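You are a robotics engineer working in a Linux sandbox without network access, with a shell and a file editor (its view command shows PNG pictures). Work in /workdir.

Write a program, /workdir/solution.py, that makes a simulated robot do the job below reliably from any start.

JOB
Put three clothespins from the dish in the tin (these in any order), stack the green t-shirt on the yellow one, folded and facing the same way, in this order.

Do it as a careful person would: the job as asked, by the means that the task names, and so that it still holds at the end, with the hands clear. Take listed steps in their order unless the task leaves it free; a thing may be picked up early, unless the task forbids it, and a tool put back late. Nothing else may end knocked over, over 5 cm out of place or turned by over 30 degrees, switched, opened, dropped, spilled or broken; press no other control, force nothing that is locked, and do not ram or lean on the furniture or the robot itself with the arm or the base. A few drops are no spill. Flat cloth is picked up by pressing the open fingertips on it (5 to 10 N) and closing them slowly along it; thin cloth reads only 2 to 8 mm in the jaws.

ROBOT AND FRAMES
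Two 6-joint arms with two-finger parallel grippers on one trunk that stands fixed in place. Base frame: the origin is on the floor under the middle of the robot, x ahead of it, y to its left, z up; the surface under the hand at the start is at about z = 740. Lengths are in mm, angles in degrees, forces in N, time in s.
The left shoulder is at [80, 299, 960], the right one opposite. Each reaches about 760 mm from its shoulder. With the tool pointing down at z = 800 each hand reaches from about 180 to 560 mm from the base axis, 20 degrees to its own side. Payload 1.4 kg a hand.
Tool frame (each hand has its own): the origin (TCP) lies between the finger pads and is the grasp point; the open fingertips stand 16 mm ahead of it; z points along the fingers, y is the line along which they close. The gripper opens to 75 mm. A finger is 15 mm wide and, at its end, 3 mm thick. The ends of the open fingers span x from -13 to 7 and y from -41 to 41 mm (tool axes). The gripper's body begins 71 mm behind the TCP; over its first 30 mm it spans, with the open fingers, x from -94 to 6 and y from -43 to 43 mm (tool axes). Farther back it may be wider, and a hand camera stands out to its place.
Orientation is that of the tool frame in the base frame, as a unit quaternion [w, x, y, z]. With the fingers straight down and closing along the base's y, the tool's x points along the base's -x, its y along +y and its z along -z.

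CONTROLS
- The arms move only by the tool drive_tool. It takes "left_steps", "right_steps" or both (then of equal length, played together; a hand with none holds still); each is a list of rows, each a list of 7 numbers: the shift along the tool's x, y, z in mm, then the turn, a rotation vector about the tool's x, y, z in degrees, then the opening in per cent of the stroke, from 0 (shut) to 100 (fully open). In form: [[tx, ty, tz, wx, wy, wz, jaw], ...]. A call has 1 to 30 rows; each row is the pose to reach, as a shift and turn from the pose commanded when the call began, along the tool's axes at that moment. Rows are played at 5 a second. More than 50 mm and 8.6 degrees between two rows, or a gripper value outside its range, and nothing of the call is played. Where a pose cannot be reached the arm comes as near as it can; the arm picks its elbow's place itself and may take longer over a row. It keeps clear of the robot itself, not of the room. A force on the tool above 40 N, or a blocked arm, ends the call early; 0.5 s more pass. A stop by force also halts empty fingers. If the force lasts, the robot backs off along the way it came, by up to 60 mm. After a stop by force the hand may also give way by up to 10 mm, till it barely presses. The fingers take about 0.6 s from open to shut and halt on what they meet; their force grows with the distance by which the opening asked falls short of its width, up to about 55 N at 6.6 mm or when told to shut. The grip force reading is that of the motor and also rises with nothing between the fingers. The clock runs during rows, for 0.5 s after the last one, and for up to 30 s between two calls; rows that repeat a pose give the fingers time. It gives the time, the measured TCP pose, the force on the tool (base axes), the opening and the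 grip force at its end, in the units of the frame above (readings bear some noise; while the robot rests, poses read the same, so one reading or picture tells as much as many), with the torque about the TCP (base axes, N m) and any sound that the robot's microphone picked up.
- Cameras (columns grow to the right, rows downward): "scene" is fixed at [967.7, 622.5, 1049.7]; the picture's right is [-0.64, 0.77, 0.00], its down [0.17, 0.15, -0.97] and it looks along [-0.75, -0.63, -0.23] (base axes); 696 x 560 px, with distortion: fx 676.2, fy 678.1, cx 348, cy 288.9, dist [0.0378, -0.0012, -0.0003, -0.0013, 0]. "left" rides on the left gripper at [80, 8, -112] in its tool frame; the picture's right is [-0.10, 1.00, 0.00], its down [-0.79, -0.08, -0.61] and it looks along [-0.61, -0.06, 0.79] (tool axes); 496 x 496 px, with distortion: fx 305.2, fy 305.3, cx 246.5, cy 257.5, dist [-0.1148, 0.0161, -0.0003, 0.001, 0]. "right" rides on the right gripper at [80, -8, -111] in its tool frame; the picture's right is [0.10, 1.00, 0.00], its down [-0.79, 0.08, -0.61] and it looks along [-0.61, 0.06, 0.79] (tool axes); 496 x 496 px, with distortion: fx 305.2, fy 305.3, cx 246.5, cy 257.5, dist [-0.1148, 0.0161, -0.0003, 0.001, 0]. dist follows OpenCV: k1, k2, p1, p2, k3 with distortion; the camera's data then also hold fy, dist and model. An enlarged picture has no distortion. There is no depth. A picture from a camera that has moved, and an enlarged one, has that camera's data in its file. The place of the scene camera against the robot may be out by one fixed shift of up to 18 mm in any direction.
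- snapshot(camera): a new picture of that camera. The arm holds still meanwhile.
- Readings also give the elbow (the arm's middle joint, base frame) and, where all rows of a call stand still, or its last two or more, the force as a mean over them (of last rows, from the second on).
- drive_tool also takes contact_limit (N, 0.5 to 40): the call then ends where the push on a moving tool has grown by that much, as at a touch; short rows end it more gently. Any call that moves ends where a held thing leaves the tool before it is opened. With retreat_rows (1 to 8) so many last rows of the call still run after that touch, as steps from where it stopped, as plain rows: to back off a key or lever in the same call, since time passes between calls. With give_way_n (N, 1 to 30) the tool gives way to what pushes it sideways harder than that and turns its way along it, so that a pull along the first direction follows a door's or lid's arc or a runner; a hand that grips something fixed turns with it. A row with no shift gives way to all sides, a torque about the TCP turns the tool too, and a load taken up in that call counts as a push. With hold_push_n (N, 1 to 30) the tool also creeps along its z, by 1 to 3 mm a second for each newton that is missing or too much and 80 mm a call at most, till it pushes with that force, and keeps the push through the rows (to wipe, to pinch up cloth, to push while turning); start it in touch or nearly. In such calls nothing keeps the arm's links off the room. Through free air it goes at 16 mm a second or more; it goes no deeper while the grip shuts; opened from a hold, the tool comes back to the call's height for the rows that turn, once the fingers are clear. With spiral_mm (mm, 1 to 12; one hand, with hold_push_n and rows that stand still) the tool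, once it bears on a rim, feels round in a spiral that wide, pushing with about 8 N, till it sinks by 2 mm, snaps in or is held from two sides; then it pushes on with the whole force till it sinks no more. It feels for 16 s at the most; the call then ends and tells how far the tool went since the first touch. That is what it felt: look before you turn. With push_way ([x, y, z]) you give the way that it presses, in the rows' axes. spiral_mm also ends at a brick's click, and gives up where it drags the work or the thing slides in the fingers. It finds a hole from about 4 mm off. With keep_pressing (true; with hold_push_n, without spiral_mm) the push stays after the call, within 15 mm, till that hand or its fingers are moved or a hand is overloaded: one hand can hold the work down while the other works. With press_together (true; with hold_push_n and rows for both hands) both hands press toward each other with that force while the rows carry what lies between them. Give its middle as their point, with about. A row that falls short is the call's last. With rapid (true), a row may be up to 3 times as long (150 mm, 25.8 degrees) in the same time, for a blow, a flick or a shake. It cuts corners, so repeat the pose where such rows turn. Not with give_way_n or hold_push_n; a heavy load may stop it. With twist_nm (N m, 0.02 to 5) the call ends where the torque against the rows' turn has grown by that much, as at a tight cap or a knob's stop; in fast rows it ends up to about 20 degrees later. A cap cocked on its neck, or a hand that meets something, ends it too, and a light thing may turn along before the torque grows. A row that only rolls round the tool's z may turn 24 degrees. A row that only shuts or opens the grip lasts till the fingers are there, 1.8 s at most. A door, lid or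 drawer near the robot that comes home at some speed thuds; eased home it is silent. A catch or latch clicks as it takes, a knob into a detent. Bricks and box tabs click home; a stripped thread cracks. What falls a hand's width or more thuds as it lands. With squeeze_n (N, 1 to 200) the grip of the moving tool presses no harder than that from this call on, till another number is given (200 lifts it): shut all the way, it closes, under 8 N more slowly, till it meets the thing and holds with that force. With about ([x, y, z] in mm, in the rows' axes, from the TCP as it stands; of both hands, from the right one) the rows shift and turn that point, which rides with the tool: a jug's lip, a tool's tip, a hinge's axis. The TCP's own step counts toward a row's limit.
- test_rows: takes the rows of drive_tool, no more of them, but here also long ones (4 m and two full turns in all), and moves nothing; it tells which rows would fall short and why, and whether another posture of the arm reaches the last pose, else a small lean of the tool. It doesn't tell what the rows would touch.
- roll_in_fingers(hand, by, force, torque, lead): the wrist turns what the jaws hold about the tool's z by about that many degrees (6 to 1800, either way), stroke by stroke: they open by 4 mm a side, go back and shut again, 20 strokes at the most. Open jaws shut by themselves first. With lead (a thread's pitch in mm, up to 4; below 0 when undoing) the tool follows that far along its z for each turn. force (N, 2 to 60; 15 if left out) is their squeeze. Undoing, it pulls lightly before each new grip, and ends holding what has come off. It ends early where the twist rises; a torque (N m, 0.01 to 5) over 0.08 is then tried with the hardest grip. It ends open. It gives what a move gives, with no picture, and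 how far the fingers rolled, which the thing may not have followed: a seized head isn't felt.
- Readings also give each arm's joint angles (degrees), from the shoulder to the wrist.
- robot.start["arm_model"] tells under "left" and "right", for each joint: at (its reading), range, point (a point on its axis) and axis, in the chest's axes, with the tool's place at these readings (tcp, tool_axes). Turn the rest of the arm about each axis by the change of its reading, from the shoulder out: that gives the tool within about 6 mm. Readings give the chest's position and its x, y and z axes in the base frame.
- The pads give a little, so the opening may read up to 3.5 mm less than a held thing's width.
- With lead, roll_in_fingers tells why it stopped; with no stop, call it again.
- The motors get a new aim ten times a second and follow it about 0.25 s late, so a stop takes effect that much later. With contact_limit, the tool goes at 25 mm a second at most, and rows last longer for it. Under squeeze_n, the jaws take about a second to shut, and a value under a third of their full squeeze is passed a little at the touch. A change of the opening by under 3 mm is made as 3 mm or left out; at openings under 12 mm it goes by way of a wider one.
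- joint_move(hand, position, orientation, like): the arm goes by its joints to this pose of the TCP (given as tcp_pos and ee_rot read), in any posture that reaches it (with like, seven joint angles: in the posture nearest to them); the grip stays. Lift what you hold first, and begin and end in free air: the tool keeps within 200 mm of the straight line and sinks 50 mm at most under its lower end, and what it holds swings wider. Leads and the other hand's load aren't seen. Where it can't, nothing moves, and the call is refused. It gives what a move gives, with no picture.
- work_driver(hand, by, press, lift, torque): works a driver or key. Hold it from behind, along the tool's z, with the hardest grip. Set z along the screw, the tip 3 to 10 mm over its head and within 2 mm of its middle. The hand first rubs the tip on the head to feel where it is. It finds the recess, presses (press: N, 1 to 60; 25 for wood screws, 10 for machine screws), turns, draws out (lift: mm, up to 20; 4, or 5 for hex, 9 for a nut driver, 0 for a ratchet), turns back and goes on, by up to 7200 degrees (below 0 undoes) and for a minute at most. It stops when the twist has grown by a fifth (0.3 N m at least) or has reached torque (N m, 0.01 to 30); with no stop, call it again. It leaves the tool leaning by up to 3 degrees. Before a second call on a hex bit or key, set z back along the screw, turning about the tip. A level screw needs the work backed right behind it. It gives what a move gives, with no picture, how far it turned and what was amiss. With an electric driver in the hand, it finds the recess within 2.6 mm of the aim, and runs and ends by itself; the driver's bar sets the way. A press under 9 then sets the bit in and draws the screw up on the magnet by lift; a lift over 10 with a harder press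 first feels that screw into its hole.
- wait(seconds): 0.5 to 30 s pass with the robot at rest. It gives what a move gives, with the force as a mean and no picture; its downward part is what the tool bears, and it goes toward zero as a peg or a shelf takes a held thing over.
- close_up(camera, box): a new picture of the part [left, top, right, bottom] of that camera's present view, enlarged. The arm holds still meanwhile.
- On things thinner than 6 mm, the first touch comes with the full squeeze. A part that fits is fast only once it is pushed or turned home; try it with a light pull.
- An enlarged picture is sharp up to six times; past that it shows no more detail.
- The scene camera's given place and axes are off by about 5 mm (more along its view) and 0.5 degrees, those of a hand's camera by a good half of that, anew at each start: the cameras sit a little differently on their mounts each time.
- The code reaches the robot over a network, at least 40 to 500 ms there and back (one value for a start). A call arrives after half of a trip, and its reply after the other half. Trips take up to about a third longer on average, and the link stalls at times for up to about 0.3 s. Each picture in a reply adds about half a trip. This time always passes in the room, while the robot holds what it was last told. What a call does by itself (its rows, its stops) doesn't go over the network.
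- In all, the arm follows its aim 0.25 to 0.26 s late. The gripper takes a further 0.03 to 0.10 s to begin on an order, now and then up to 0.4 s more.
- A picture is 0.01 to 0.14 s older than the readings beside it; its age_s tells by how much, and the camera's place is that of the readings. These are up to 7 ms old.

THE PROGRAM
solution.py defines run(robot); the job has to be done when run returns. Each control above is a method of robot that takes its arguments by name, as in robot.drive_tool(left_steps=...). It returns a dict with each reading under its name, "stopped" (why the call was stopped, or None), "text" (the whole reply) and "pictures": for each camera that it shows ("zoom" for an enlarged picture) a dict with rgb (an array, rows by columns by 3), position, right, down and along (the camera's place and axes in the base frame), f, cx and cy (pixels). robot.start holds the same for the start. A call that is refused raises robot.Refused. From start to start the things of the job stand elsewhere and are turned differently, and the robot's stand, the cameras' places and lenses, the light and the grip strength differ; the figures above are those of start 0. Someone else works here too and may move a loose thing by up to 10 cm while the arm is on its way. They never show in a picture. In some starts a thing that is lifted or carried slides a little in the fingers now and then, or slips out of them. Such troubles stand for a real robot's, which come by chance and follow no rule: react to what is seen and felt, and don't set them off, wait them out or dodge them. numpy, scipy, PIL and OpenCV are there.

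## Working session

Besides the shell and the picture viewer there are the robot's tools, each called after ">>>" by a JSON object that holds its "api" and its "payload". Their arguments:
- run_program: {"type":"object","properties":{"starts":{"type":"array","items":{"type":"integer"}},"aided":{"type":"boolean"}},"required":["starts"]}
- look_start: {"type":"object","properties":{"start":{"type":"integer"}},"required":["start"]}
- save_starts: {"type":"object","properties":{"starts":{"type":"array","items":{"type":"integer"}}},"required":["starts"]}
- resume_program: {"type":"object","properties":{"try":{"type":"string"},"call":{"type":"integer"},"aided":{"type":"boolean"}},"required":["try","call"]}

Start 0 reads:
time_s: 0.0
left_tcp_pos: [269.7, 287.9, 1007.5]
left_ee_rot: [-0.002, 0.001, 1.0, -0.002]
left_wrist_force: [0.7, -0.2, 0.3]
left_torque: [-0.02, 0.02, 0.0]
left_grip_width: 75.0
left_gripper_force: 0.0
left_joint angles: [2.6, -3.6, 0.0, 101.9, 81.9, 89.8, 2.5]
left_elbow: [64.0, 299.9, 1223.0]
right_tcp_pos: [273.5, -9.8, 985.1]
right_ee_rot: [0.002, -0.001, 1.0, 0.001]
right_wrist_force: [-0.5, 0.0, -1.0]
right_torque: [0.02, 0.01, 0.04]
right_grip_width: 75.0
right_gripper_force: 0.1
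right_joint angles: [48.5, 26.3, 0.0, 71.0, 82.6, 90.1, 48.3]
right_elbow: [151.1, -197.9, 1196.9]
chest position: [0.0, -0.0, 960.0]
chest axes: [[1.0, -0.0004, 0.0], [0.0004, 1.0, 0.0], [0.0, 0.0, 1.0]]
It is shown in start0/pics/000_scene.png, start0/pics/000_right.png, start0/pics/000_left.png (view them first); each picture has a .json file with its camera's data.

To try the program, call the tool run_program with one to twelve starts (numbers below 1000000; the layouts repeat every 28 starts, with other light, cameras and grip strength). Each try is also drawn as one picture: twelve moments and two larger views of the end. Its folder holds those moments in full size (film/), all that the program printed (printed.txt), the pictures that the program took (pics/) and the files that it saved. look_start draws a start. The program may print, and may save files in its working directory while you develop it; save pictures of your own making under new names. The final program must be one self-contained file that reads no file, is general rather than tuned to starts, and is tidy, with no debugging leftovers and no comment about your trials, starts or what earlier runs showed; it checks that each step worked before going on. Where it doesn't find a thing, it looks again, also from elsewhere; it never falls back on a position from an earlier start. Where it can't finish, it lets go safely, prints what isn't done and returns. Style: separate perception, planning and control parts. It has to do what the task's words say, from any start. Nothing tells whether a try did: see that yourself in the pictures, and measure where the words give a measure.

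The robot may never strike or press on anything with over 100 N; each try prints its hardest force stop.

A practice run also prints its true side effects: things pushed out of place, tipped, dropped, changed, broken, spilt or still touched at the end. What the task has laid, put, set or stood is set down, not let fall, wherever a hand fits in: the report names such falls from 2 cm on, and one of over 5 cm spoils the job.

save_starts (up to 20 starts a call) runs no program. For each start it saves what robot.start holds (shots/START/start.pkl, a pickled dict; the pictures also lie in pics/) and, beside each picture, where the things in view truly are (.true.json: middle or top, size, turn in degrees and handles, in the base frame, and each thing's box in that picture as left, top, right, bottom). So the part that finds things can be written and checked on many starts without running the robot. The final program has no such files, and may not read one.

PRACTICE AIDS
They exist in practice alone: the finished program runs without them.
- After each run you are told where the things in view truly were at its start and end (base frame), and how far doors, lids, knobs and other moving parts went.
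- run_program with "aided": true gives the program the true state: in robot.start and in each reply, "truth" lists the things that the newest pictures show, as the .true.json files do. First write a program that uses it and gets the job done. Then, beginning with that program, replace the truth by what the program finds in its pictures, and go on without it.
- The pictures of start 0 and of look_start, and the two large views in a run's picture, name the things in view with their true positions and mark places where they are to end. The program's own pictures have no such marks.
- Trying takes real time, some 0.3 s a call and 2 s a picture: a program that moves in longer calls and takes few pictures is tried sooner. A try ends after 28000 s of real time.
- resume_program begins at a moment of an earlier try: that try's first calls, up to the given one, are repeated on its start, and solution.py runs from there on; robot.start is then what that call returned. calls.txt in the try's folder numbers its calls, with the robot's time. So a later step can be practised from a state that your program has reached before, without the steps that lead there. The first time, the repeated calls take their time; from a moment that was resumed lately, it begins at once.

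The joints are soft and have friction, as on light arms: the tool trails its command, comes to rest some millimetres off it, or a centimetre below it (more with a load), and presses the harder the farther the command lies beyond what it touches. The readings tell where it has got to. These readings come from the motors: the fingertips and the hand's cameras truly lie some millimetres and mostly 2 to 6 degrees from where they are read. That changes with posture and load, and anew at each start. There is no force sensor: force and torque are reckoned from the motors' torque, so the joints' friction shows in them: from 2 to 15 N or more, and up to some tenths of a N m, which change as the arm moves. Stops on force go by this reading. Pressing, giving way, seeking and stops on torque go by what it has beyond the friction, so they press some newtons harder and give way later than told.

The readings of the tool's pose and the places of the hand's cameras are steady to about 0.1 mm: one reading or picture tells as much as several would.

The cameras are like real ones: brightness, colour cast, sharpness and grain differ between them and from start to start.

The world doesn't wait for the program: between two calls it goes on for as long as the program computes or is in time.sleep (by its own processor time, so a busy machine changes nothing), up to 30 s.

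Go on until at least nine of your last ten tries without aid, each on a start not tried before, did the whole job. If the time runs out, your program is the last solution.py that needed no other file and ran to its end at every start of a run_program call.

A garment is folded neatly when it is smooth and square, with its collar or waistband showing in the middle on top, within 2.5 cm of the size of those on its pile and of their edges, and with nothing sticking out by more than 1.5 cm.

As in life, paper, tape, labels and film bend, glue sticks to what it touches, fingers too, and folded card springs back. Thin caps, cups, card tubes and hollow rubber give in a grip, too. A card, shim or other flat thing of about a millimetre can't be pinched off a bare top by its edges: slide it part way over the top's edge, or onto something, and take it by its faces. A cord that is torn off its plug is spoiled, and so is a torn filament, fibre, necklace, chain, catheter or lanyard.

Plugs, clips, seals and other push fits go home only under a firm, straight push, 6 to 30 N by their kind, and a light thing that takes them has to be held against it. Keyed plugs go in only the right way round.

```bash
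cd /workdir; ls -laR . | head -50; nproc; free -g; python3 -c "import sys, numpy, scipy, cv2, PIL; print(sys.version, numpy.__version__, scipy.__version__, cv2.__version__, PIL.__version__)"; pip list 2>/dev/null | head -80
```

```text
.:
total 16
drwxr-xr-x  4 agent agent 4096 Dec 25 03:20 .
drwxr-xr-x 22 root  root  4096 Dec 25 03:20 ..
drwxr-xr-x  2 agent agent 4096 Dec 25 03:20 pics
drwxr-xr-x  3 agent agent 4096 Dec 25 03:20 start0

./pics:
total 8
drwxr-xr-x 2 agent agent 4096 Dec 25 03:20 .
drwxr-xr-x 4 agent agent 4096 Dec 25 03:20 ..

./start0:
total 12
drwxr-xr-x 3 agent agent 4096 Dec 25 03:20 .
drwxr-xr-x 4 agent agent 4096 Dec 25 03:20 ..
drwxr-xr-x 2 agent agent 4096 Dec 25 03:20 pics

./start0/pics:
total 1252
drwxr-xr-x 2 agent agent   4096 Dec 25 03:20 .
drwxr-xr-x 3 agent agent   4096 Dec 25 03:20 ..
-rw-r--r-- 1 agent agent    276 Jan  1  1970 000_left.json
-rw-r--r-- 1 agent agent 346320 Jan  1  1970 000_left.png
-rw-r--r-- 1 agent agent    273 Jan  1  1970 000_right.json
-rw-r--r-- 1 agent agent 358515 Jan  1  1970 000_right.png
-rw-r--r-- 1 agent agent    276 Jan  1  1970 000_scene.json
-rw-r--r-- 1 agent agent 552563 Jan  1  1970 000_scene.png
2
               total        used        free      shared  buff/cache   available
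Mem:               3           0           3           0           0           3
Swap:              0           0           0
3.13.15 (main, Aug  5 2026, 12:25:43) [GCC 15.3.0] 2.3.5 1.16.1 4.12.0 12.3.0
```

View /workdir/start0/pics/000_scene.png

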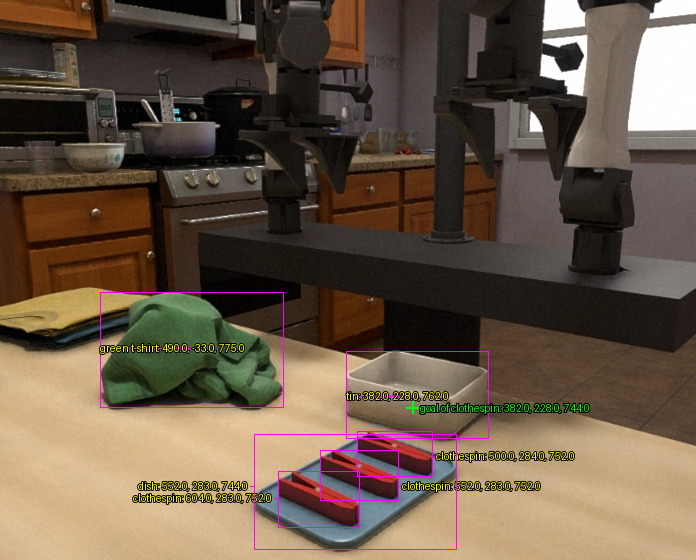

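View /workdir/start0/pics/000_right.png

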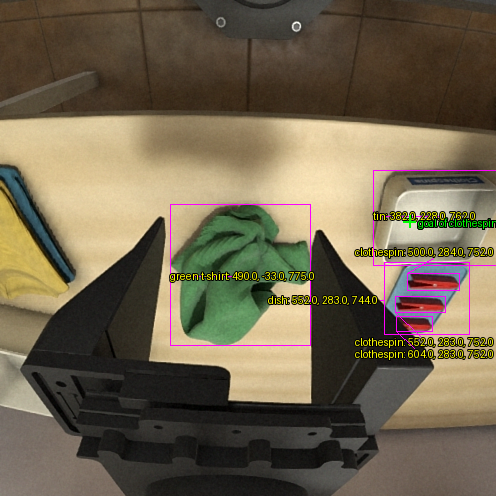

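View /workdir/start0/pics/000_left.png

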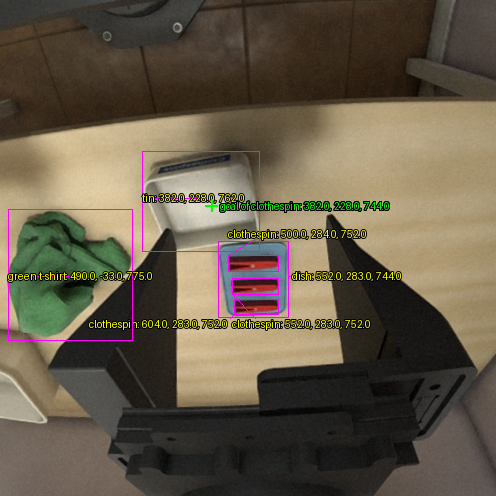

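>>> {"api": "save_starts", "payload": {"starts": [0,1,2,3,4,5,6,7,8,9,10,11,12,13]}}

```text
shots/0: start.pkl, pics/000_scene.true.json, pics/000_right.true.json, pics/000_left.true.json
shots/1: start.pkl, pics/000_scene.true.json, pics/000_right.true.json, pics/000_left.true.json
shots/2: start.pkl, pics/000_scene.true.json, pics/000_right.true.json, pics/000_left.true.json
shots/3: start.pkl, pics/000_scene.true.json, pics/000_right.true.json, pics/000_left.true.json
shots/4: start.pkl, pics/000_scene.true.json, pics/000_right.true.json, pics/000_left.true.json
shots/5: start.pkl, pics/000_scene.true.json, pics/000_right.true.json, pics/000_left.true.json
shots/6: start.pkl, pics/000_scene.true.json, pics/000_right.true.json, pics/000_left.true.json
shots/7: start.pkl, pics/000_scene.true.json, pics/000_right.true.json, pics/000_left.true.json
shots/8: start.pkl, pics/000_scene.true.json, pics/000_right.true.json, pics/000_left.true.json
shots/9: start.pkl, pics/000_scene.true.json, pics/000_right.true.json, pics/000_left.true.json
shots/10: start.pkl, pics/000_scene.true.json, pics/000_right.true.json, pics/000_left.true.json
shots/11: start.pkl, pics/000_scene.true.json, pics/000_right.true.json, pics/000_left.true.json
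shots/12: start.pkl, pics/000_scene.true.json, pics/000_right.true.json, pics/000_left.true.json
shots/13: start.pkl, pics/000_scene.true.json, pics/000_right.true.json, pics/000_left.true.json
```

```bash
cd /workdir; cat start0/pics/*.json
```

```text
{"position": [190.0, 296.4, 1119.3], "right": [0.0994, 0.9951, -0.0038], "down": [0.7904, -0.0767, 0.6078], "along": [0.6044, -0.0635, -0.7941], "f": 305.2, "cx": 246.5, "cy": 257.5, "fy": 305.3, "dist": [-0.1148, 0.0161, -0.0003, 0.001, 0], "model": "radial", "age_s": 0.087}{"position": [193.3, -17.9, 1096.2], "right": [-0.0994, 0.995, 0.0005], "down": [0.7866, 0.0783, 0.6126], "along": [0.6095, 0.0613, -0.7904], "f": 305.2, "cx": 246.5, "cy": 257.5, "fy": 305.3, "dist": [-0.1148, 0.0161, -0.0003, 0.001, 0], "model": "radial", "age_s": 0.086}{"position": [967.7, 622.5, 1049.7], "right": [-0.6422, 0.7666, 0.0], "down": [0.1743, 0.1461, -0.9738], "along": [-0.7465, -0.6253, -0.2274], "f": 676.2, "cx": 348.0, "cy": 288.9, "fy": 678.1, "dist": [0.0378, -0.0012, -0.0003, -0.0013, 0], "model": "radial", "age_s": 0.097}
```

>>> {"api": "save_starts", "payload": {"starts": [14,15,16,17,18,19,20,21,22,23,24,25,26,27]}}

```text
shots/14: start.pkl, pics/000_scene.true.json, pics/000_right.true.json, pics/000_left.true.json
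shots/15: start.pkl, pics/000_scene.true.json, pics/000_right.true.json, pics/000_left.true.json
shots/16: start.pkl, pics/000_scene.true.json, pics/000_right.true.json, pics/000_left.true.json
shots/17: start.pkl, pics/000_scene.true.json, pics/000_right.true.json, pics/000_left.true.json
shots/18: start.pkl, pics/000_scene.true.json, pics/000_right.true.json, pics/000_left.true.json
shots/19: start.pkl, pics/000_scene.true.json, pics/000_right.true.json, pics/000_left.true.json
shots/20: start.pkl, pics/000_scene.true.json, pics/000_right.true.json, pics/000_left.true.json
shots/21: start.pkl, pics/000_scene.true.json, pics/000_right.true.json, pics/000_left.true.json
shots/22: start.pkl, pics/000_scene.true.json, pics/000_right.true.json, pics/000_left.true.json
shots/23: start.pkl, pics/000_scene.true.json, pics/000_right.true.json, pics/000_left.true.json
shots/24: start.pkl, pics/000_scene.true.json, pics/000_right.true.json, pics/000_left.true.json
shots/25: start.pkl, pics/000_scene.true.json, pics/000_right.true.json, pics/000_left.true.json
shots/26: start.pkl, pics/000_scene.true.json, pics/000_right.true.json, pics/000_left.true.json
shots/27: start.pkl, pics/000_scene.true.json, pics/000_right.true.json, pics/000_left.true.json
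```

```bash
cd /workdir; ls -R shots/0; cat shots/0/pics/*.true.json; python3 -c "
import pickle
d=pickle.load(open('shots/0/start.pkl','rb'))
for k,v in d.items():
    if k=='pictures':
        for c,p in v.items(): print(c,{a:(b if a!='rgb' else b.shape) for a,b in p.items()})
    else: print(k,':',v)
"
```

```text
shots/0:
pics
start.pkl

shots/0/pics:
000_left.json
000_left.png
000_left.true.json
000_right.json
000_right.png
000_right.true.json
000_scene.json
000_scene.png
000_scene.true.json
{"time_s": 0.0, "things": [{"name": "clothespin", "centre": [500.0, 284.0, 752.0], "size": [78.0, 18.0, 16.0], "yaw": -91.0, "tilt": 0, "foot_top_z": [744.0, 760.0], "box": [228, 255, 278, 271]}, {"name": "wash tin", "top": [382.0, 228.0, 744.0], "size": [124.0, 104.0], "yaw": -84.0}, {"name": "clothespin", "centre": [552.0, 283.0, 752.0], "size": [78.0, 18.0, 16.0], "yaw": -91.0, "tilt": 0, "foot_top_z": [744.0, 760.0], "box": [232, 278, 278, 294]}, {"name": "clothespin", "centre": [604.0, 283.0, 752.0], "size": [78.0, 18.0, 16.0], "yaw": -91.0, "tilt": 0, "foot_top_z": [744.0, 760.0], "box": [234, 299, 278, 314]}, {"name": "green t-shirt", "centre": [490.0, -33.0, 775.0], "corners": [[489.0, -127.0, 747.0], [594.0, -43.0, 747.0], [484.0, 86.0, 751.0], [384.0, -5.0, 742.0]], "top_z": 857.0, "own_corners": [[483.0, -77.0, 741.0], [463.0, -27.0, 742.0], [481.0, 82.0, 741.0], [548.0, -73.0, 741.0]], "lies_open": 0.18, "neck": [491.0, -4.0, 796.0], "box": [8, 209, 132, 340]}, {"name": "tin", "centre": [382.0, 228.0, 762.0], "size": [130.0, 110.0, 45.0], "yaw": -84.0, "tilt": 0, "foot_top_z": [740.0, 785.0], "box": [142, 151, 259, 251]}, {"name": "dish", "centre": [552.0, 283.0, 744.0], "size": [110.0, 170.0, 8.0], "yaw": -91.0, "tilt": 0, "foot_top_z": [740.0, 748.0], "box": [218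, 241, 288, 317]}]}{"time_s": 0.0, "things": [{"name": "clothespin", "centre": [500.0, 284.0, 752.0], "size": [78.0, 18.0, 16.0], "yaw": -91.0, "tilt": 0, "foot_top_z": [744.0, 760.0], "box": [407, 273, 459, 290]}, {"name": "wash tin", "top": [382.0, 228.0, 744.0], "size": [124.0, 104.0], "yaw": -84.0}, {"name": "clothespin", "centre": [552.0, 283.0, 752.0], "size": [78.0, 18.0, 16.0], "yaw": -91.0, "tilt": 0, "foot_top_z": [744.0, 760.0], "box": [395, 296, 445, 312]}, {"name": "clothespin", "centre": [604.0, 283.0, 752.0], "size": [78.0, 18.0, 16.0], "yaw": -91.0, "tilt": 0, "foot_top_z": [744.0, 760.0], "box": [396, 316, 432, 331]}, {"name": "green t-shirt", "centre": [490.0, -33.0, 775.0], "corners": [[489.0, -127.0, 747.0], [594.0, -43.0, 747.0], [484.0, 86.0, 751.0], [384.0, -5.0, 742.0]], "top_z": 857.0, "own_corners": [[483.0, -77.0, 741.0], [463.0, -27.0, 742.0], [481.0, 82.0, 741.0], [548.0, -73.0, 741.0]], "lies_open": 0.18, "neck": [491.0, -4.0, 796.0], "box": [170, 204, 310, 345]}, {"name": "tin", "centre": [382.0, 228.0, 762.0], "size": [130.0, 110.0, 45.0], "yaw": -84.0, "tilt": 0, "foot_top_z": [740.0, 785.0], "box": [373, 170, 504, 265]}, {"name": "dish", "centre": [552.0, 283.0, 744.0], "size": [110.0, 170.0, 8.0], "yaw": -91.0, "tilt": 0, "foot_top_z": [740.0, 748.0], "box": [384, 262, 469, 334]}]}{"time_s": 0.0, "things": [{"name": "clothespin", "centre": [500.0, 284.0, 752.0], "size": [78.0, 18.0, 16.0], "yaw": -91.0, "tilt": 0, "foot_top_z": [744.0, 760.0], "box": [357, 431, 432, 476]}, {"name": "wash tin", "top": [382.0, 228.0, 744.0], "size": [124.0, 104.0], "yaw": -84.0}, {"name": "clothespin", "centre": [552.0, 283.0, 752.0], "size": [78.0, 18.0, 16.0], "yaw": -91.0, "tilt": 0, "foot_top_z": [744.0, 760.0], "box": [320, 450, 398, 500]}, {"name":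 "clothespin", "centre": [604.0, 283.0, 752.0], "size": [78.0, 18.0, 16.0], "yaw": -91.0, "tilt": 0, "foot_top_z": [744.0, 760.0], "box": [278, 471, 359, 527]}, {"name": "green t-shirt", "centre": [490.0, -33.0, 775.0], "corners": [[489.0, -127.0, 747.0], [594.0, -43.0, 747.0], [484.0, 86.0, 751.0], [384.0, -5.0, 742.0]], "top_z": 857.0, "own_corners": [[483.0, -77.0, 741.0], [463.0, -27.0, 742.0], [481.0, 82.0, 741.0], [548.0, -73.0, 741.0]], "lies_open": 0.18, "neck": [491.0, -4.0, 796.0], "box": [100, 292, 283, 407]}, {"name": "tin", "centre": [382.0, 228.0, 762.0], "size": [130.0, 110.0, 45.0], "yaw": -84.0, "tilt": 0, "foot_top_z": [740.0, 785.0], "box": [346, 351, 488, 438]}, {"name": "dish", "centre": [552.0, 283.0, 744.0], "size": [110.0, 170.0, 8.0], "yaw": -91.0, "tilt": 0, "foot_top_z": [740.0, 748.0], "box": [254, 434, 456, 549]}]}stopped : None
text : time_s: 0.0
left_tcp_pos: [269.7, 287.9, 1007.5]
left_ee_rot: [-0.002, 0.001, 1.0, -0.002]
left_wrist_force: [0.7, -0.2, 0.3]
left_torque: [-0.02, 0.02, 0.0]
left_grip_width: 75.0
left_gripper_force: 0.0
left_joint angles: [2.6, -3.6, 0.0, 101.9, 81.9, 89.8, 2.5]
left_elbow: [64.0, 299.9, 1223.0]
right_tcp_pos: [273.5, -9.8, 985.1]
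right_ee_rot: [0.002, -0.001, 1.0, 0.001]
right_wrist_force: [-0.5, 0.0, -1.0]
right_torque: [0.02, 0.01, 0.04]
right_grip_width: 75.0
right_gripper_force: 0.1
right_joint angles: [48.5, 26.3, 0.0, 71.0, 82.6, 90.1, 48.3]
right_elbow: [151.1, -197.9, 1196.9]
chest position: [0.0, -0.0, 960.0]
chest axes: [[1.0, -0.0004, 0.0], [0.0004, 1.0, 0.0], [0.0, 0.0, 1.0]]
time_s : 0.0
left_tcp_pos : [269.7, 287.9, 1007.5]
left_ee_rot : [-0.002, 0.001, 1.0, -0.002]
left_wrist_force : [0.7, -0.2, 0.3]
left_torque : [-0.02, 0.02, 0.0]
left_grip_width : 75.0
left_gripper_force : 0.0
left_joint angles : [2.6, -3.6, 0.0, 101.9, 81.9, 89.8, 2.5]
left_elbow : [64.0, 299.9, 1223.0]
right_tcp_pos : [273.5, -9.8, 985.1]
right_ee_rot : [0.002, -0.001, 1.0, 0.001]
right_wrist_force : [-0.5, 0.0, -1.0]
right_torque : [0.02, 0.01, 0.04]
right_grip_width : 75.0
right_gripper_force : 0.1
right_joint angles : [48.5, 26.3, 0.0, 71.0, 82.6, 90.1, 48.3]
right_elbow : [151.1, -197.9, 1196.9]
chest position : [0.0, -0.0, 960.0]
chest axes : [[1.0, -0.0004, 0.0], [0.0004, 1.0, 0.0], [0.0, 0.0, 1.0]]
scene {'position': array([ 967.7,  622.5, 1049.7]), 'right': array([-0.6422,  0.7666,  0.    ]), 'down': array([ 0.1743,  0.1461, -0.9738]), 'along': array([-0.7465, -0.6253, -0.2274]), 'f': 676.2, 'cx': 348.0, 'cy': 288.9, 'fy': 678.1, 'dist': array([ 0.0378, -0.0012, -0.0003, -0.0013,  0.    ]), 'model': 'radial', 'age_s': 0.097, 'rgb': (560, 696, 3)}
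right {'position': array([ 193.3,  -17.9, 1096.2]), 'right': array([-9.94e-02,  9.95e-01,  5.00e-04]), 'down': array([0.7866, 0.0783, 0.6126]), 'along': array([ 0.6095,  0.0613, -0.7904]), 'f': 305.2, 'cx': 246.5, 'cy': 257.5, 'fy': 305.3, 'dist': array([-0.1148,  0.0161, -0.0003,  0.001 ,  0.    ]), 'model': 'radial', 'age_s': 0.086, 'rgb': (496, 496, 3)}
left {'position': array([ 190. ,  296.4, 1119.3]), 'right': array([ 0.0994,  0.9951, -0.0038]), 'down': array([ 0.7904, -0.0767,  0.6078]), 'along': array([ 0.6044, -0.0635, -0.7941]), 'f': 305.2, 'cx': 246.5, 'cy': 257.5, 'fy': 305.3, 'dist': array([-0.1148,  0.0161, -0.0003,  0.001 ,  0.    ]), 'model': 'radial', 'age_s': 0.087, 'rgb': (496, 496, 3)}
arm_model : {'left': {'at': [2.63, -3.59, 0.0, 101.87, 81.88, 89.82, 2.55], 'range': [[-148.0, 173.0], [-88.0, 118.0], [0.0, 0.0], [2.0, 175.0], [-88.0, 88.0], [2.0, 178.0], [-118.0, 118.0]], 'point': [[60.0, 300.0, -40.9], [80.0, 299.1, 0.0], [80.0, 299.1, 0.0], [63.5, 299.8, 263.5], [314.3, 288.3, 287.6], [353.5, 286.5, 213.5], [314.0, 288.2, 178.3]], 'axis': [[0.0, 0.0, -1.0], [0.0458, 0.999, 0.0], [0.0, 0.0, 0.0], [0.0458, 0.999, 0.0], [0.0458, 0.999, 0.0], [0.9989, -0.0458, -0.0028], [0.003, 0.003, 1.0]], 'slides': [False, False, False, False, False, False, False], 'tcp': [269.6, 287.9, 47.4], 'tool_axes': [[-1.0, 0.0014, 0.003], [0.0014, 1.0, -0.003], [-0.003, -0.003, -1.0]]}, 'right': {'at': [48.47, 26.25, 0.0, 70.98, 82.59, 90.11, 48.33], 'range': [[-148.0, 173.0], [-88.0, 118.0], [0.0, 0.0], [2.0, 175.0], [-88.0, 88.0], [2.0, 178.0], [-118.0, 118.0]], 'point': [[60.0, -300.0, -40.9], [73.2, -285.0, 0.0], [73.2, -285.0, 0.0], [150.7, -197.6, 236.8], [316.8, -10.0, 265.4], [343.2, 19.8, 191.6], [317.1, -9.8, 156.1]], 'axis': [[0.0, 0.0, 1.0], [-0.7487, 0.663, 0.0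], [0.0, 0.0, 0.0], [-0.7487, 0.663, 0.0], [-0.7487, 0.663, 0.0], [-0.663, -0.7487, -0.0031], [0.0035, 0.001, -1.0]], 'slides': [False, False, False, False, False, False, False], 'tcp': [273.6, -9.8, 25.0], 'tool_axes': [[-1.0, -0.0025, -0.0035], [-0.0025, 1.0, 0.001], [0.0035, 0.001, -1.0]]}}
```

```bash
cd /workdir; mkdir -p v tools; cat > tools/mont.py <<'EOF'
import sys, cv2, numpy as np
def mont(files, out, cols=4, scale=1.0, labels=None):
    ims=[cv2.imread(f) if isinstance(f,str) else f for f in files]
    h=max(i.shape[0] for i in ims); w=max(i.shape[1] for i in ims)
    h2,w2=int(h*scale),int(w*scale)
    rows=(len(ims)+cols-1)//cols
    M=np.zeros((rows*h2,cols*w2,3),np.uint8)
    for k,im in enumerate(ims):
        im=cv2.resize(im,(int(im.shape[1]*scale),int(im.shape[0]*scale)),interpolation=cv2.INTER_AREA)
        if im.ndim==2: im=cv2.cvtColor(im,cv2.COLOR_GRAY2BGR)
        lab=labels[k] if labels else (files[k][-28:] if isinstance(files[k],str) else str(k))
        cv2.putText(im,str(lab),(3,14),0,0.45,(0,0,0),3);cv2.putText(im,str(lab),(3,14),0,0.45,(0,255,255),1)
        M[(k//cols)*h2:(k//cols)*h2+im.shape[0],(k%cols)*w2:(k%cols)*w2+im.shape[1]]=im
    cv2.imwrite(out,M)
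if __name__=='__main__':
    mont(sys.argv[4:],sys.argv[1],int(sys.argv[2]),float(sys.argv[3]))
EOF
python3 tools/mont.py v/a.jpg 4 0.65 $(for i in $(seq 0 15); do echo shots/$i/pics/000_scene.png; done)
python3 tools/mont.py v/b.jpg 4 0.65 $(for i in $(seq 16 27); do echo shots/$i/pics/000_scene.png; done)
python3 - <<'EOF'
import json,pickle
for s in range(28):
    th={}
    for c in ['scene','left','right']:
        pins=[]
        for t in json.load(open(f'shots/{s}/pics/000_{c}.true.json'))['things']:
            k=t['name']+(str(t['centre']) if t['name']=='clothespin' else '')
            th[k]=t
    d=pickle.load(open(f'shots/{s}/start.pkl','rb'))
    print(s,'L',d['left_tcp_pos'],'R',d['right_tcp_pos'],'scene',d['pictures']['scene']['position'],d['pictures']['scene']['f'],d['pictures']['left']['f'], d['chest position'])
    for k,t in th.items():
        if t['name']=='wash tin': continue
        print('    ',t['name'],t.get('centre'),t.get('size',''),t.get('yaw',''),t.get('lies_open',''),t.get('top_z',''))
EOF
```

```text
0 L [269.7, 287.9, 1007.5] R [273.5, -9.8, 985.1] scene [ 967.7  622.5 1049.7] 676.2 305.2 [0.0, -0.0, 960.0]
     clothespin [500.0, 284.0, 752.0] [78.0, 18.0, 16.0] -91.0  
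     clothespin [552.0, 283.0, 752.0] [78.0, 18.0, 16.0] -91.0  
     clothespin [604.0, 283.0, 752.0] [78.0, 18.0, 16.0] -91.0  
     green t-shirt [490.0, -33.0, 775.0]   0.18 857.0
     tin [382.0, 228.0, 762.0] [130.0, 110.0, 45.0] -84.0  
     dish [552.0, 283.0, 744.0] [110.0, 170.0, 8.0] -91.0  
1 L [331.1, 259.3, 982.5] R [270.6, -38.3, 982.7] scene [ 520.9 -641.6 1053.1] 758.3 305.2 [0.1, -0.1, 959.9]
     clothespin [612.0, 227.0, 752.0] [78.0, 18.0, 16.0] -111.0  
     clothespin [563.0, 245.0, 752.0] [78.0, 18.0, 16.0] -111.0  
     clothespin [515.0, 264.0, 752.0] [78.0, 18.0, 16.0] -111.0  
     green t-shirt [487.0, -29.0, 772.0]   0.21 851.0
     tin [368.0, 233.0, 762.0] [130.0, 110.0, 45.0] -76.0  
     dish [563.0, 245.0, 744.0] [110.0, 170.0, 8.0] -111.0  
     folded yellow t-shirt [429.0, -352.0, 771.0] [189.0, 229.0, 21.0] -85.0  
     folded blue t-shirt [430.0, -346.0, 750.0] [189.0, 229.0, 21.0] -88.0  
2 L [332.9, 282.0, 982.1] R [272.9, -18.7, 982.7] scene [ 989.4 -254.9 1174.6] 758.3 305.2 [0.1, -0.1, 960.0]
     clothespin [611.0, 236.0, 752.0] [78.0, 18.0, 16.0] -110.0  
     clothespin [562.0, 254.0, 752.0] [78.0, 18.0, 16.0] -110.0  
     clothespin [513.0, 271.0, 752.0] [78.0, 18.0, 16.0] -110.0  
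     green t-shirt [493.0, -11.0, 772.0]   0.2 851.0
     tin [376.0, 273.0, 762.0] [130.0, 110.0, 45.0] -86.0  
     dish [562.0, 254.0, 744.0] [110.0, 170.0, 8.0] -110.0  
     folded yellow t-shirt [442.0, -362.0, 771.0] [189.0, 229.0, 21.0] -90.0  
     folded blue t-shirt [441.0, -359.0, 750.0] [189.0, 229.0, 21.0] -92.0  
3 L [305.6, 250.6, 984.5] R [272.0, -19.8, 985.1] scene [  11.4  749.  1160. ] 758.3 305.2 [-0.0, 0.0, 960.1]
     clothespin [616.0, 262.0, 752.0] [78.0, 18.0, 16.0] -79.0  
     clothespin [565.0, 252.0, 752.0] [78.0, 18.0, 16.0] -79.0  
     clothespin [514.0, 243.0, 752.0] [78.0, 18.0, 16.0] -79.0  
     green t-shirt [490.0, -33.0, 775.0]   0.18 857.0
     tin [367.0, 273.0, 762.0] [130.0, 110.0, 45.0] -93.0  
     dish [565.0, 252.0, 744.0] [110.0, 170.0, 8.0] -79.0  
4 L [209.9, 512.8, 984.7] R [271.5, -29.6, 984.8] scene [ 992.4  688.3 1139.6] 689.6 305.2 [-0.1, 0.1, 959.9]
     clothespin [522.0, 283.0, 752.0] [78.0, 18.0, 16.0] -120.0  
     clothespin [567.0, 257.0, 752.0] [78.0, 18.0, 16.0] -120.0  
     clothespin [612.0, 231.0, 752.0] [78.0, 18.0, 16.0] -120.0  
     green t-shirt [490.0, -83.0, 775.0]   0.18 857.0
     tin [384.0, 256.0, 762.0] [130.0, 110.0, 45.0] -96.0  
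5 L [300.4, 255.8, 984.8] R [271.8, -26.3, 984.7] scene [ 799.1  753.9 1100.3] 668.8 305.2 [-0.1, -0.1, 960.0]
     clothespin [508.0, 284.0, 752.0] [78.0, 18.0, 16.0] -98.0  
     clothespin [559.0, 277.0, 752.0] [78.0, 18.0, 16.0] -98.0  
     clothespin [610.0, 269.0, 752.0] [78.0, 18.0, 16.0] -98.0  
     green t-shirt [490.0, -33.0, 775.0]   0.18 857.0
     tin [385.0, 227.0, 762.0] [130.0, 110.0, 45.0] -98.0  
     dish [559.0, 277.0, 744.0] [110.0, 170.0, 8.0] -98.0  
6 L [265.3, 293.0, 984.6] R [273.6, -8.4, 985.2] scene [ 750.  -481.8 1063.4] 758.3 305.2 [-0.1, 0.1, 959.9]
     clothespin [519.0, 342.0, 752.0] [78.0, 18.0, 16.0] -95.0  
     clothespin [571.0, 338.0, 752.0] [78.0, 18.0, 16.0] -95.0  
     clothespin [623.0, 333.0, 752.0] [78.0, 18.0, 16.0] -95.0  
     green t-shirt [490.0, 93.0, 775.0]   0.18 857.0
     tin [389.0, 347.0, 762.0] [130.0, 110.0, 45.0] -91.0  
     folded yellow t-shirt [433.0, -295.0, 771.0] [189.0, 229.0, 21.0] -89.0  
     folded blue t-shirt [432.0, -292.0, 750.0] [189.0, 229.0, 21.0] -91.0  
     dish [571.0, 338.0, 744.0] [110.0, 170.0, 8.0] -95.0  
7 L [272.8, 334.7, 1023.3] R [273.0, 4.6, 984.9] scene [ 835.  -419.1 1196.6] 744.4 305.2 [-0.0, 0.1, 960.1]
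     clothespin [614.0, 397.0, 752.0] [78.0, 18.0, 16.0] -76.0  
     clothespin [564.0, 384.0, 752.0] [78.0, 18.0, 16.0] -76.0  
     clothespin [513.0, 372.0, 752.0] [78.0, 18.0, 16.0] -76.0  
     green t-shirt [490.0, 67.0, 775.0]   0.18 857.0
     tin [381.0, 329.0, 762.0] [130.0, 110.0, 45.0] -95.0  
     folded yellow t-shirt [433.0, -295.0, 771.0] [189.0, 229.0, 21.0] -89.0  
     dish [564.0, 384.0, 744.0] [110.0, 170.0, 8.0] -76.0  
     folded blue t-shirt [432.0, -292.0, 750.0] [189.0, 229.0, 21.0] -91.0  
8 L [277.7, 283.4, 982.3] R [271.1, -32.8, 982.9] scene [ 911.9 -464.8 1036.8] 735.7 305.2 [-0.1, 0.0, 959.8]
     clothespin [605.0, 312.0, 752.0] [78.0, 18.0, 16.0] -89.0  
     clothespin [501.0, 311.0, 752.0] [78.0, 18.0, 16.0] -89.0  
     clothespin [553.0, 312.0, 752.0] [78.0, 18.0, 16.0] -89.0  
     green t-shirt [487.0, -29.0, 772.0]   0.21 851.0
     tin [372.0, 250.0, 762.0] [130.0, 110.0, 45.0] -69.0  
     dish [553.0, 312.0, 744.0] [110.0, 170.0, 8.0] -89.0  
9 L [261.0, 295.6, 984.5] R [400.0, -300.8, 884.2] scene [ 901.1 -576.8 1084.7] 718.4 305.2 [-0.0, 0.2, 960.2]
     clothespin [605.0, 306.0, 752.0] [78.0, 18.0, 16.0] -118.0  
     clothespin [559.0, 331.0, 752.0] [78.0, 18.0, 16.0] -118.0  
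     clothespin [513.0, 355.0, 752.0] [78.0, 18.0, 16.0] -118.0  
     green t-shirt [490.0, 93.0, 775.0]   0.18 857.0
     folded yellow t-shirt [433.0, -295.0, 771.0] [189.0, 229.0, 21.0] -89.0  
     folded blue t-shirt [432.0, -292.0, 750.0] [189.0, 229.0, 21.0] -91.0  
     tin [380.0, 391.0, 762.0] [130.0, 110.0, 45.0] -90.0  
     washing basket [728.0, -280.0, 790.0] [330.0, 260.0, 100.0] -80.0  
     dish [559.0, 331.0, 744.0] [110.0, 170.0, 8.0] -118.0  
10 L [240.0, 354.1, 1015.7] R [273.3, 19.4, 984.8] scene [ 871.7 -352.9 1153.2] 721.4 305.2 [-0.1, -0.2, 960.0]
     clothespin [566.0, 397.0, 752.0] [78.0, 18.0, 16.0] -104.0  
     clothespin [616.0, 384.0, 752.0] [78.0, 18.0, 16.0] -104.0  
     clothespin [515.0, 409.0, 752.0] [78.0, 18.0, 16.0] -104.0  
     green t-shirt [490.0, 93.0, 775.0]   0.18 857.0
     tin [390.0, 404.0, 762.0] [130.0, 110.0, 45.0] -93.0  
     dish [566.0, 397.0, 744.0] [110.0, 170.0, 8.0] -104.0  
     folded yellow t-shirt [444.0, -311.0, 771.0] [189.0, 229.0, 21.0] -81.0  
     folded blue t-shirt [443.0, -302.0, 750.0] [189.0, 229.0, 21.0] -83.0  
11 L [293.8, 374.3, 984.7] R [273.2, 5.8, 985.1] scene [ 665.6 -456.3 1202.6] 758.3 305.2 [-0.1, 0.0, 959.9]
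     clothespin [595.0, 370.0, 752.0] [78.0, 18.0, 16.0] -93.0  
     clothespin [491.0, 376.0, 752.0] [78.0, 18.0, 16.0] -93.0  
     clothespin [543.0, 373.0, 752.0] [78.0, 18.0, 16.0] -93.0  
     green t-shirt [490.0, 93.0, 775.0]   0.18 857.0
     tin [380.0, 370.0, 762.0] [130.0, 110.0, 45.0] -90.0  
     dish [543.0, 373.0, 744.0] [110.0, 170.0, 8.0] -93.0  
     folded yellow t-shirt [430.0, -270.0, 771.0] [189.0, 229.0, 21.0] -86.0  
     folded blue t-shirt [430.0, -265.0, 750.0] [189.0, 229.0, 21.0] -88.0  
12 L [310.8, 414.3, 982.4] R [271.9, 32.5, 982.5] scene [ 835.2 -366.5 1121.9] 750.4 305.2 [0.1, 0.2, 960.0]
     clothespin [560.0, 410.0, 752.0] [78.0, 18.0, 16.0] -71.0  
     clothespin [462.0, 376.0, 752.0] [78.0, 18.0, 16.0] -71.0  
     clothespin [511.0, 393.0, 752.0] [78.0, 18.0, 16.0] -71.0  
     green t-shirt [437.0, 121.0, 772.0]   0.21 851.0
     tin [322.0, 383.0, 762.0] [130.0, 110.0, 45.0] -69.0  
     dish [511.0, 393.0, 744.0] [110.0, 170.0, 8.0] -71.0  
     folded yellow t-shirt [376.0, -269.0, 771.0] [189.0, 229.0, 21.0] -89.0  
     folded blue t-shirt [374.0, -266.0, 750.0] [189.0, 229.0, 21.0] -92.0  
13 L [325.0, 364.0, 982.3] R [273.6, 15.5, 982.6] scene [ 746.2 -563.6 1082.1] 758.3 305.2 [0.0, 0.1, 959.8]
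     clothespin [505.0, 314.0, 752.0] [78.0, 18.0, 16.0] -102.0  
     clothespin [556.0, 302.0, 752.0] [78.0, 18.0, 16.0] -102.0  
     clothespin [607.0, 291.0, 752.0] [78.0, 18.0, 16.0] -102.0  
     green t-shirt [487.0, -29.0, 772.0]   0.21 851.0
     tin [380.0, 301.0, 762.0] [130.0, 110.0, 45.0] -98.0  
     dish [556.0, 302.0, 744.0] [110.0, 170.0, 8.0] -102.0  
14 L [298.9, 257.5, 984.7] R [272.0, -26.5, 1009.0] scene [ 774.2 -557.4 1105. ] 758.3 305.2 [0.2, -0.1, 960.0]
     clothespin [514.0, 254.0, 752.0] [78.0, 18.0, 16.0] -95.0  
     clothespin [566.0, 250.0, 752.0] [78.0, 18.0, 16.0] -95.0  
     clothespin [618.0, 245.0, 752.0] [78.0, 18.0, 16.0] -95.0  
     green t-shirt [490.0, -33.0, 775.0]   0.18 857.0
     tin [376.0, 232.0, 762.0] [130.0, 110.0, 45.0] -63.0  
     dish [566.0, 250.0, 744.0] [110.0, 170.0, 8.0] -95.0  
15 L [325.1, 224.6, 1003.1] R [267.6, -56.9, 1016.5] scene [ 490.1 -696.  1049.8] 758.3 305.2 [-0.0, -0.1, 959.9]
     clothespin [620.0, 131.0, 752.0] [78.0, 18.0, 16.0] -97.0  
     clothespin [568.0, 137.0, 752.0] [78.0, 18.0, 16.0] -97.0  
     clothespin [517.0, 143.0, 752.0] [78.0, 18.0, 16.0] -97.0  
     green t-shirt [487.0, -129.0, 772.0]   0.21 851.0
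     tin [390.0, 161.0, 762.0] [130.0, 110.0, 45.0] -95.0  
     dish [568.0, 137.0, 744.0] [110.0, 170.0, 8.0] -97.0  
16 L [226.2, 495.4, 1002.0] R [266.8, -63.1, 1018.3] scene [ 977.   704.3 1067.4] 697.6 305.2 [0.1, 0.0, 959.9]
     clothespin [569.0, 184.0, 752.0] [78.0, 18.0, 16.0] -97.0  
     clothespin [517.0, 190.0, 752.0] [78.0, 18.0, 16.0] -97.0  
     clothespin [620.0, 177.0, 752.0] [78.0, 18.0, 16.0] -97.0  
     green t-shirt [487.0, -79.0, 772.0]   0.21 851.0
     tin [387.0, 183.0, 762.0] [130.0, 110.0, 45.0] -91.0  
17 L [202.2, 512.3, 1033.9] R [268.2, -49.7, 982.7] scene [ 882.3 -426.  1057.2] 719.6 305.2 [-0.1, -0.0, 960.0]
     clothespin [515.0, 261.0, 752.0] [78.0, 18.0, 16.0] -112.0  
     clothespin [563.0, 242.0, 752.0] [78.0, 18.0, 16.0] -112.0  
     clothespin [612.0, 222.0, 752.0] [78.0, 18.0, 16.0] -112.0  
     green t-shirt [487.0, -29.0, 772.0]   0.21 851.0
     tin [387.0, 285.0, 762.0] [130.0, 110.0, 45.0] -89.0  
     folded yellow t-shirt [430.0, -394.0, 771.0] [189.0, 229.0, 21.0] -90.0  
     folded blue t-shirt [428.0, -391.0, 750.0] [189.0, 229.0, 21.0] -92.0  
18 L [318.3, 350.5, 984.7] R [272.7, 29.3, 984.9] scene [ 962.7  713.9 1076.3] 754.0 305.2 [-0.2, 0.0, 960.0]
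     clothespin [561.0, 374.0, 752.0] [78.0, 18.0, 16.0] -81.0  
     clothespin [612.0, 381.0, 752.0] [78.0, 18.0, 16.0] -81.0  
     clothespin [509.0, 366.0, 752.0] [78.0, 18.0, 16.0] -81.0  
     green t-shirt [490.0, 93.0, 775.0]   0.18 857.0
     tin [371.0, 334.0, 762.0] [130.0, 110.0, 45.0] -78.0  
     dish [561.0, 374.0, 744.0] [110.0, 170.0, 8.0] -81.0  
     folded yellow t-shirt [433.0, -295.0, 771.0] [189.0, 229.0, 21.0] -89.0  
     folded blue t-shirt [432.0, -292.0, 750.0] [189.0, 229.0, 21.0] -91.0  
19 L [196.2, 520.1, 982.2] R [272.6, -20.1, 982.6] scene [ 811.7 -417.8 1200. ] 675.4 305.2 [0.1, -0.0, 960.1]
     clothespin [615.0, 293.0, 752.0] [78.0, 18.0, 16.0] -90.0  
     clothespin [511.0, 293.0, 752.0] [78.0, 18.0, 16.0] -90.0  
     clothespin [563.0, 293.0, 752.0] [78.0, 18.0, 16.0] -90.0  
     green t-shirt [487.0, -29.0, 772.0]   0.21 851.0
     tin [379.0, 233.0, 762.0] [130.0, 110.0, 45.0] -94.0  
     folded yellow t-shirt [444.0, -356.0, 771.0] [189.0, 229.0, 21.0] -95.0  
     folded blue t-shirt [442.0, -358.0, 750.0] [189.0, 229.0, 21.0] -98.0  
20 L [327.3, 263.2, 985.0] R [265.1, -67.7, 984.7] scene [ 935.4 -426.1 1246.6] 724.5 305.2 [0.1, -0.2, 960.0]
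     clothespin [514.0, 228.0, 752.0] [78.0, 18.0, 16.0] -79.0  
     clothespin [616.0, 249.0, 752.0] [78.0, 18.0, 16.0] -79.0  
     clothespin [565.0, 239.0, 752.0] [78.0, 18.0, 16.0] -79.0  
     green t-shirt [490.0, -83.0, 775.0]   0.18 857.0
     tin [366.0, 199.0, 762.0] [130.0, 110.0, 45.0] -73.0  
     dish [565.0, 239.0, 744.0] [110.0, 170.0, 8.0] -79.0  
21 L [263.4, 294.2, 984.7] R [273.5, 7.7, 984.8] scene [ 933.  -427.6 1154.9] 714.6 305.2 [-0.1, 0.1, 960.1]
     clothespin [560.0, 303.0, 752.0] [78.0, 18.0, 16.0] -67.0  
     clothespin [608.0, 324.0, 752.0] [78.0, 18.0, 16.0] -67.0  
     clothespin [513.0, 283.0, 752.0] [78.0, 18.0, 16.0] -67.0  
     green t-shirt [490.0, -33.0, 775.0]   0.18 857.0
     tin [383.0, 300.0, 762.0] [130.0, 110.0, 45.0] -91.0  
     dish [560.0, 303.0, 744.0] [110.0, 170.0, 8.0] -67.0  
22 L [193.4, 516.9, 1033.8] R [270.3, -37.4, 982.6] scene [ 898.7 -379.7 1166.1] 688.5 305.2 [-0.1, -0.1, 960.1]
     clothespin [504.0, 271.0, 752.0] [78.0, 18.0, 16.0] -88.0  
     clothespin [556.0, 273.0, 752.0] [78.0, 18.0, 16.0] -88.0  
     clothespin [608.0, 276.0, 752.0] [78.0, 18.0, 16.0] -88.0  
     green t-shirt [487.0, -29.0, 772.0]   0.21 851.0
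     tin [374.0, 305.0, 762.0] [130.0, 110.0, 45.0] -91.0  
     folded yellow t-shirt [433.0, -395.0, 771.0] [189.0, 229.0, 21.0] -89.0  
     folded blue t-shirt [431.0, -392.0, 750.0] [189.0, 229.0, 21.0] -91.0  
23 L [275.6, 340.6, 984.3] R [271.1, 37.8, 984.4] scene [ 778.3 -317.4 1188.9] 718.7 305.2 [-0.1, 0.1, 959.8]
     clothespin [465.0, 382.0, 752.0] [78.0, 18.0, 16.0] -91.0  
     clothespin [517.0, 381.0, 752.0] [78.0, 18.0, 16.0] -91.0  
     clothespin [569.0, 380.0, 752.0] [78.0, 18.0, 16.0] -91.0  
     green t-shirt [440.0, 143.0, 775.0]   0.18 857.0
     tin [323.0, 449.0, 762.0] [130.0, 110.0, 45.0] -93.0  
     dish [517.0, 381.0, 744.0] [110.0, 170.0, 8.0] -91.0  
     folded yellow t-shirt [400.0, -287.0, 771.0] [189.0, 229.0, 21.0] -90.0  
     folded blue t-shirt [398.0, -285.0, 750.0] [189.0, 229.0, 21.0] -93.0  
24 L [325.9, 223.4, 982.4] R [273.8, -9.9, 982.5] scene [ 928.  -425.7 1062.9] 738.3 305.2 [0.1, -0.1, 960.0]
     clothespin [560.0, 231.0, 752.0] [78.0, 18.0, 16.0] -101.0  
     clothespin [611.0, 221.0, 752.0] [78.0, 18.0, 16.0] -101.0  
     clothespin [509.0, 241.0, 752.0] [78.0, 18.0, 16.0] -101.0  
     green t-shirt [493.0, -61.0, 772.0]   0.2 851.0
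     tin [380.0, 248.0, 762.0] [130.0, 110.0, 45.0] -88.0  
     dish [560.0, 231.0, 744.0] [110.0, 170.0, 8.0] -101.0  
25 L [270.5, 287.4, 982.3] R [269.3, -46.3, 1008.1] scene [ 998.9  516.9 1063. ] 717.8 305.2 [-0.1, 0.1, 959.9]
     clothespin [597.0, 246.0, 752.0] [78.0, 18.0, 16.0] -97.0  
     clothespin [545.0, 252.0, 752.0] [78.0, 18.0, 16.0] -97.0  
     clothespin [493.0, 258.0, 752.0] [78.0, 18.0, 16.0] -97.0  
     green t-shirt [487.0, -29.0, 772.0]   0.21 851.0
     tin [384.0, 299.0, 762.0] [130.0, 110.0, 45.0] -90.0  
     dish [545.0, 252.0, 744.0] [110.0, 170.0, 8.0] -97.0  
     folded yellow t-shirt [429.0, -360.0, 771.0] [189.0, 229.0, 21.0] -89.0  
     folded blue t-shirt [427.0, -356.0, 750.0] [189.0, 229.0, 21.0] -91.0  
26 L [287.0, 170.6, 985.1] R [264.6, -70.4, 984.5] scene [ 879.9  526.8 1212. ] 706.4 305.2 [-0.2, -0.0, 960.1]
     clothespin [619.0, 155.0, 752.0] [78.0, 18.0, 16.0] -86.0  
     clothespin [515.0, 147.0, 752.0] [78.0, 18.0, 16.0] -86.0  
     clothespin [567.0, 151.0, 752.0] [78.0, 18.0, 16.0] -86.0  
     green t-shirt [490.0, -133.0, 775.0]   0.18 857.0
     tin [367.0, 168.0, 762.0] [130.0, 110.0, 45.0] -93.0  
     dish [567.0, 151.0, 744.0] [110.0, 170.0, 8.0] -86.0  
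27 L [313.4, 237.1, 1004.1] R [269.8, -41.4, 982.4] scene [ 575.9 -619.1 1097.1] 758.3 305.2 [-0.2, 0.0, 960.0]
     clothespin [564.0, 241.0, 752.0] [78.0, 18.0, 16.0] -93.0  
     clothespin [616.0, 238.0, 752.0] [78.0, 18.0, 16.0] -93.0  
     clothespin [512.0, 244.0, 752.0] [78.0, 18.0, 16.0] -93.0  
     green t-shirt [487.0, -29.0, 772.0]   0.21 851.0
     tin [377.0, 235.0, 762.0] [130.0, 110.0, 45.0] -79.0  
     dish [564.0, 241.0, 744.0] [110.0, 170.0, 8.0] -93.0  
     folded yellow t-shirt [449.0, -362.0, 771.0] [189.0, 229.0, 21.0] -104.0  
     folded blue t-shirt [448.0, -360.0, 750.0] [189.0, 229.0, 21.0] -107.0  
```

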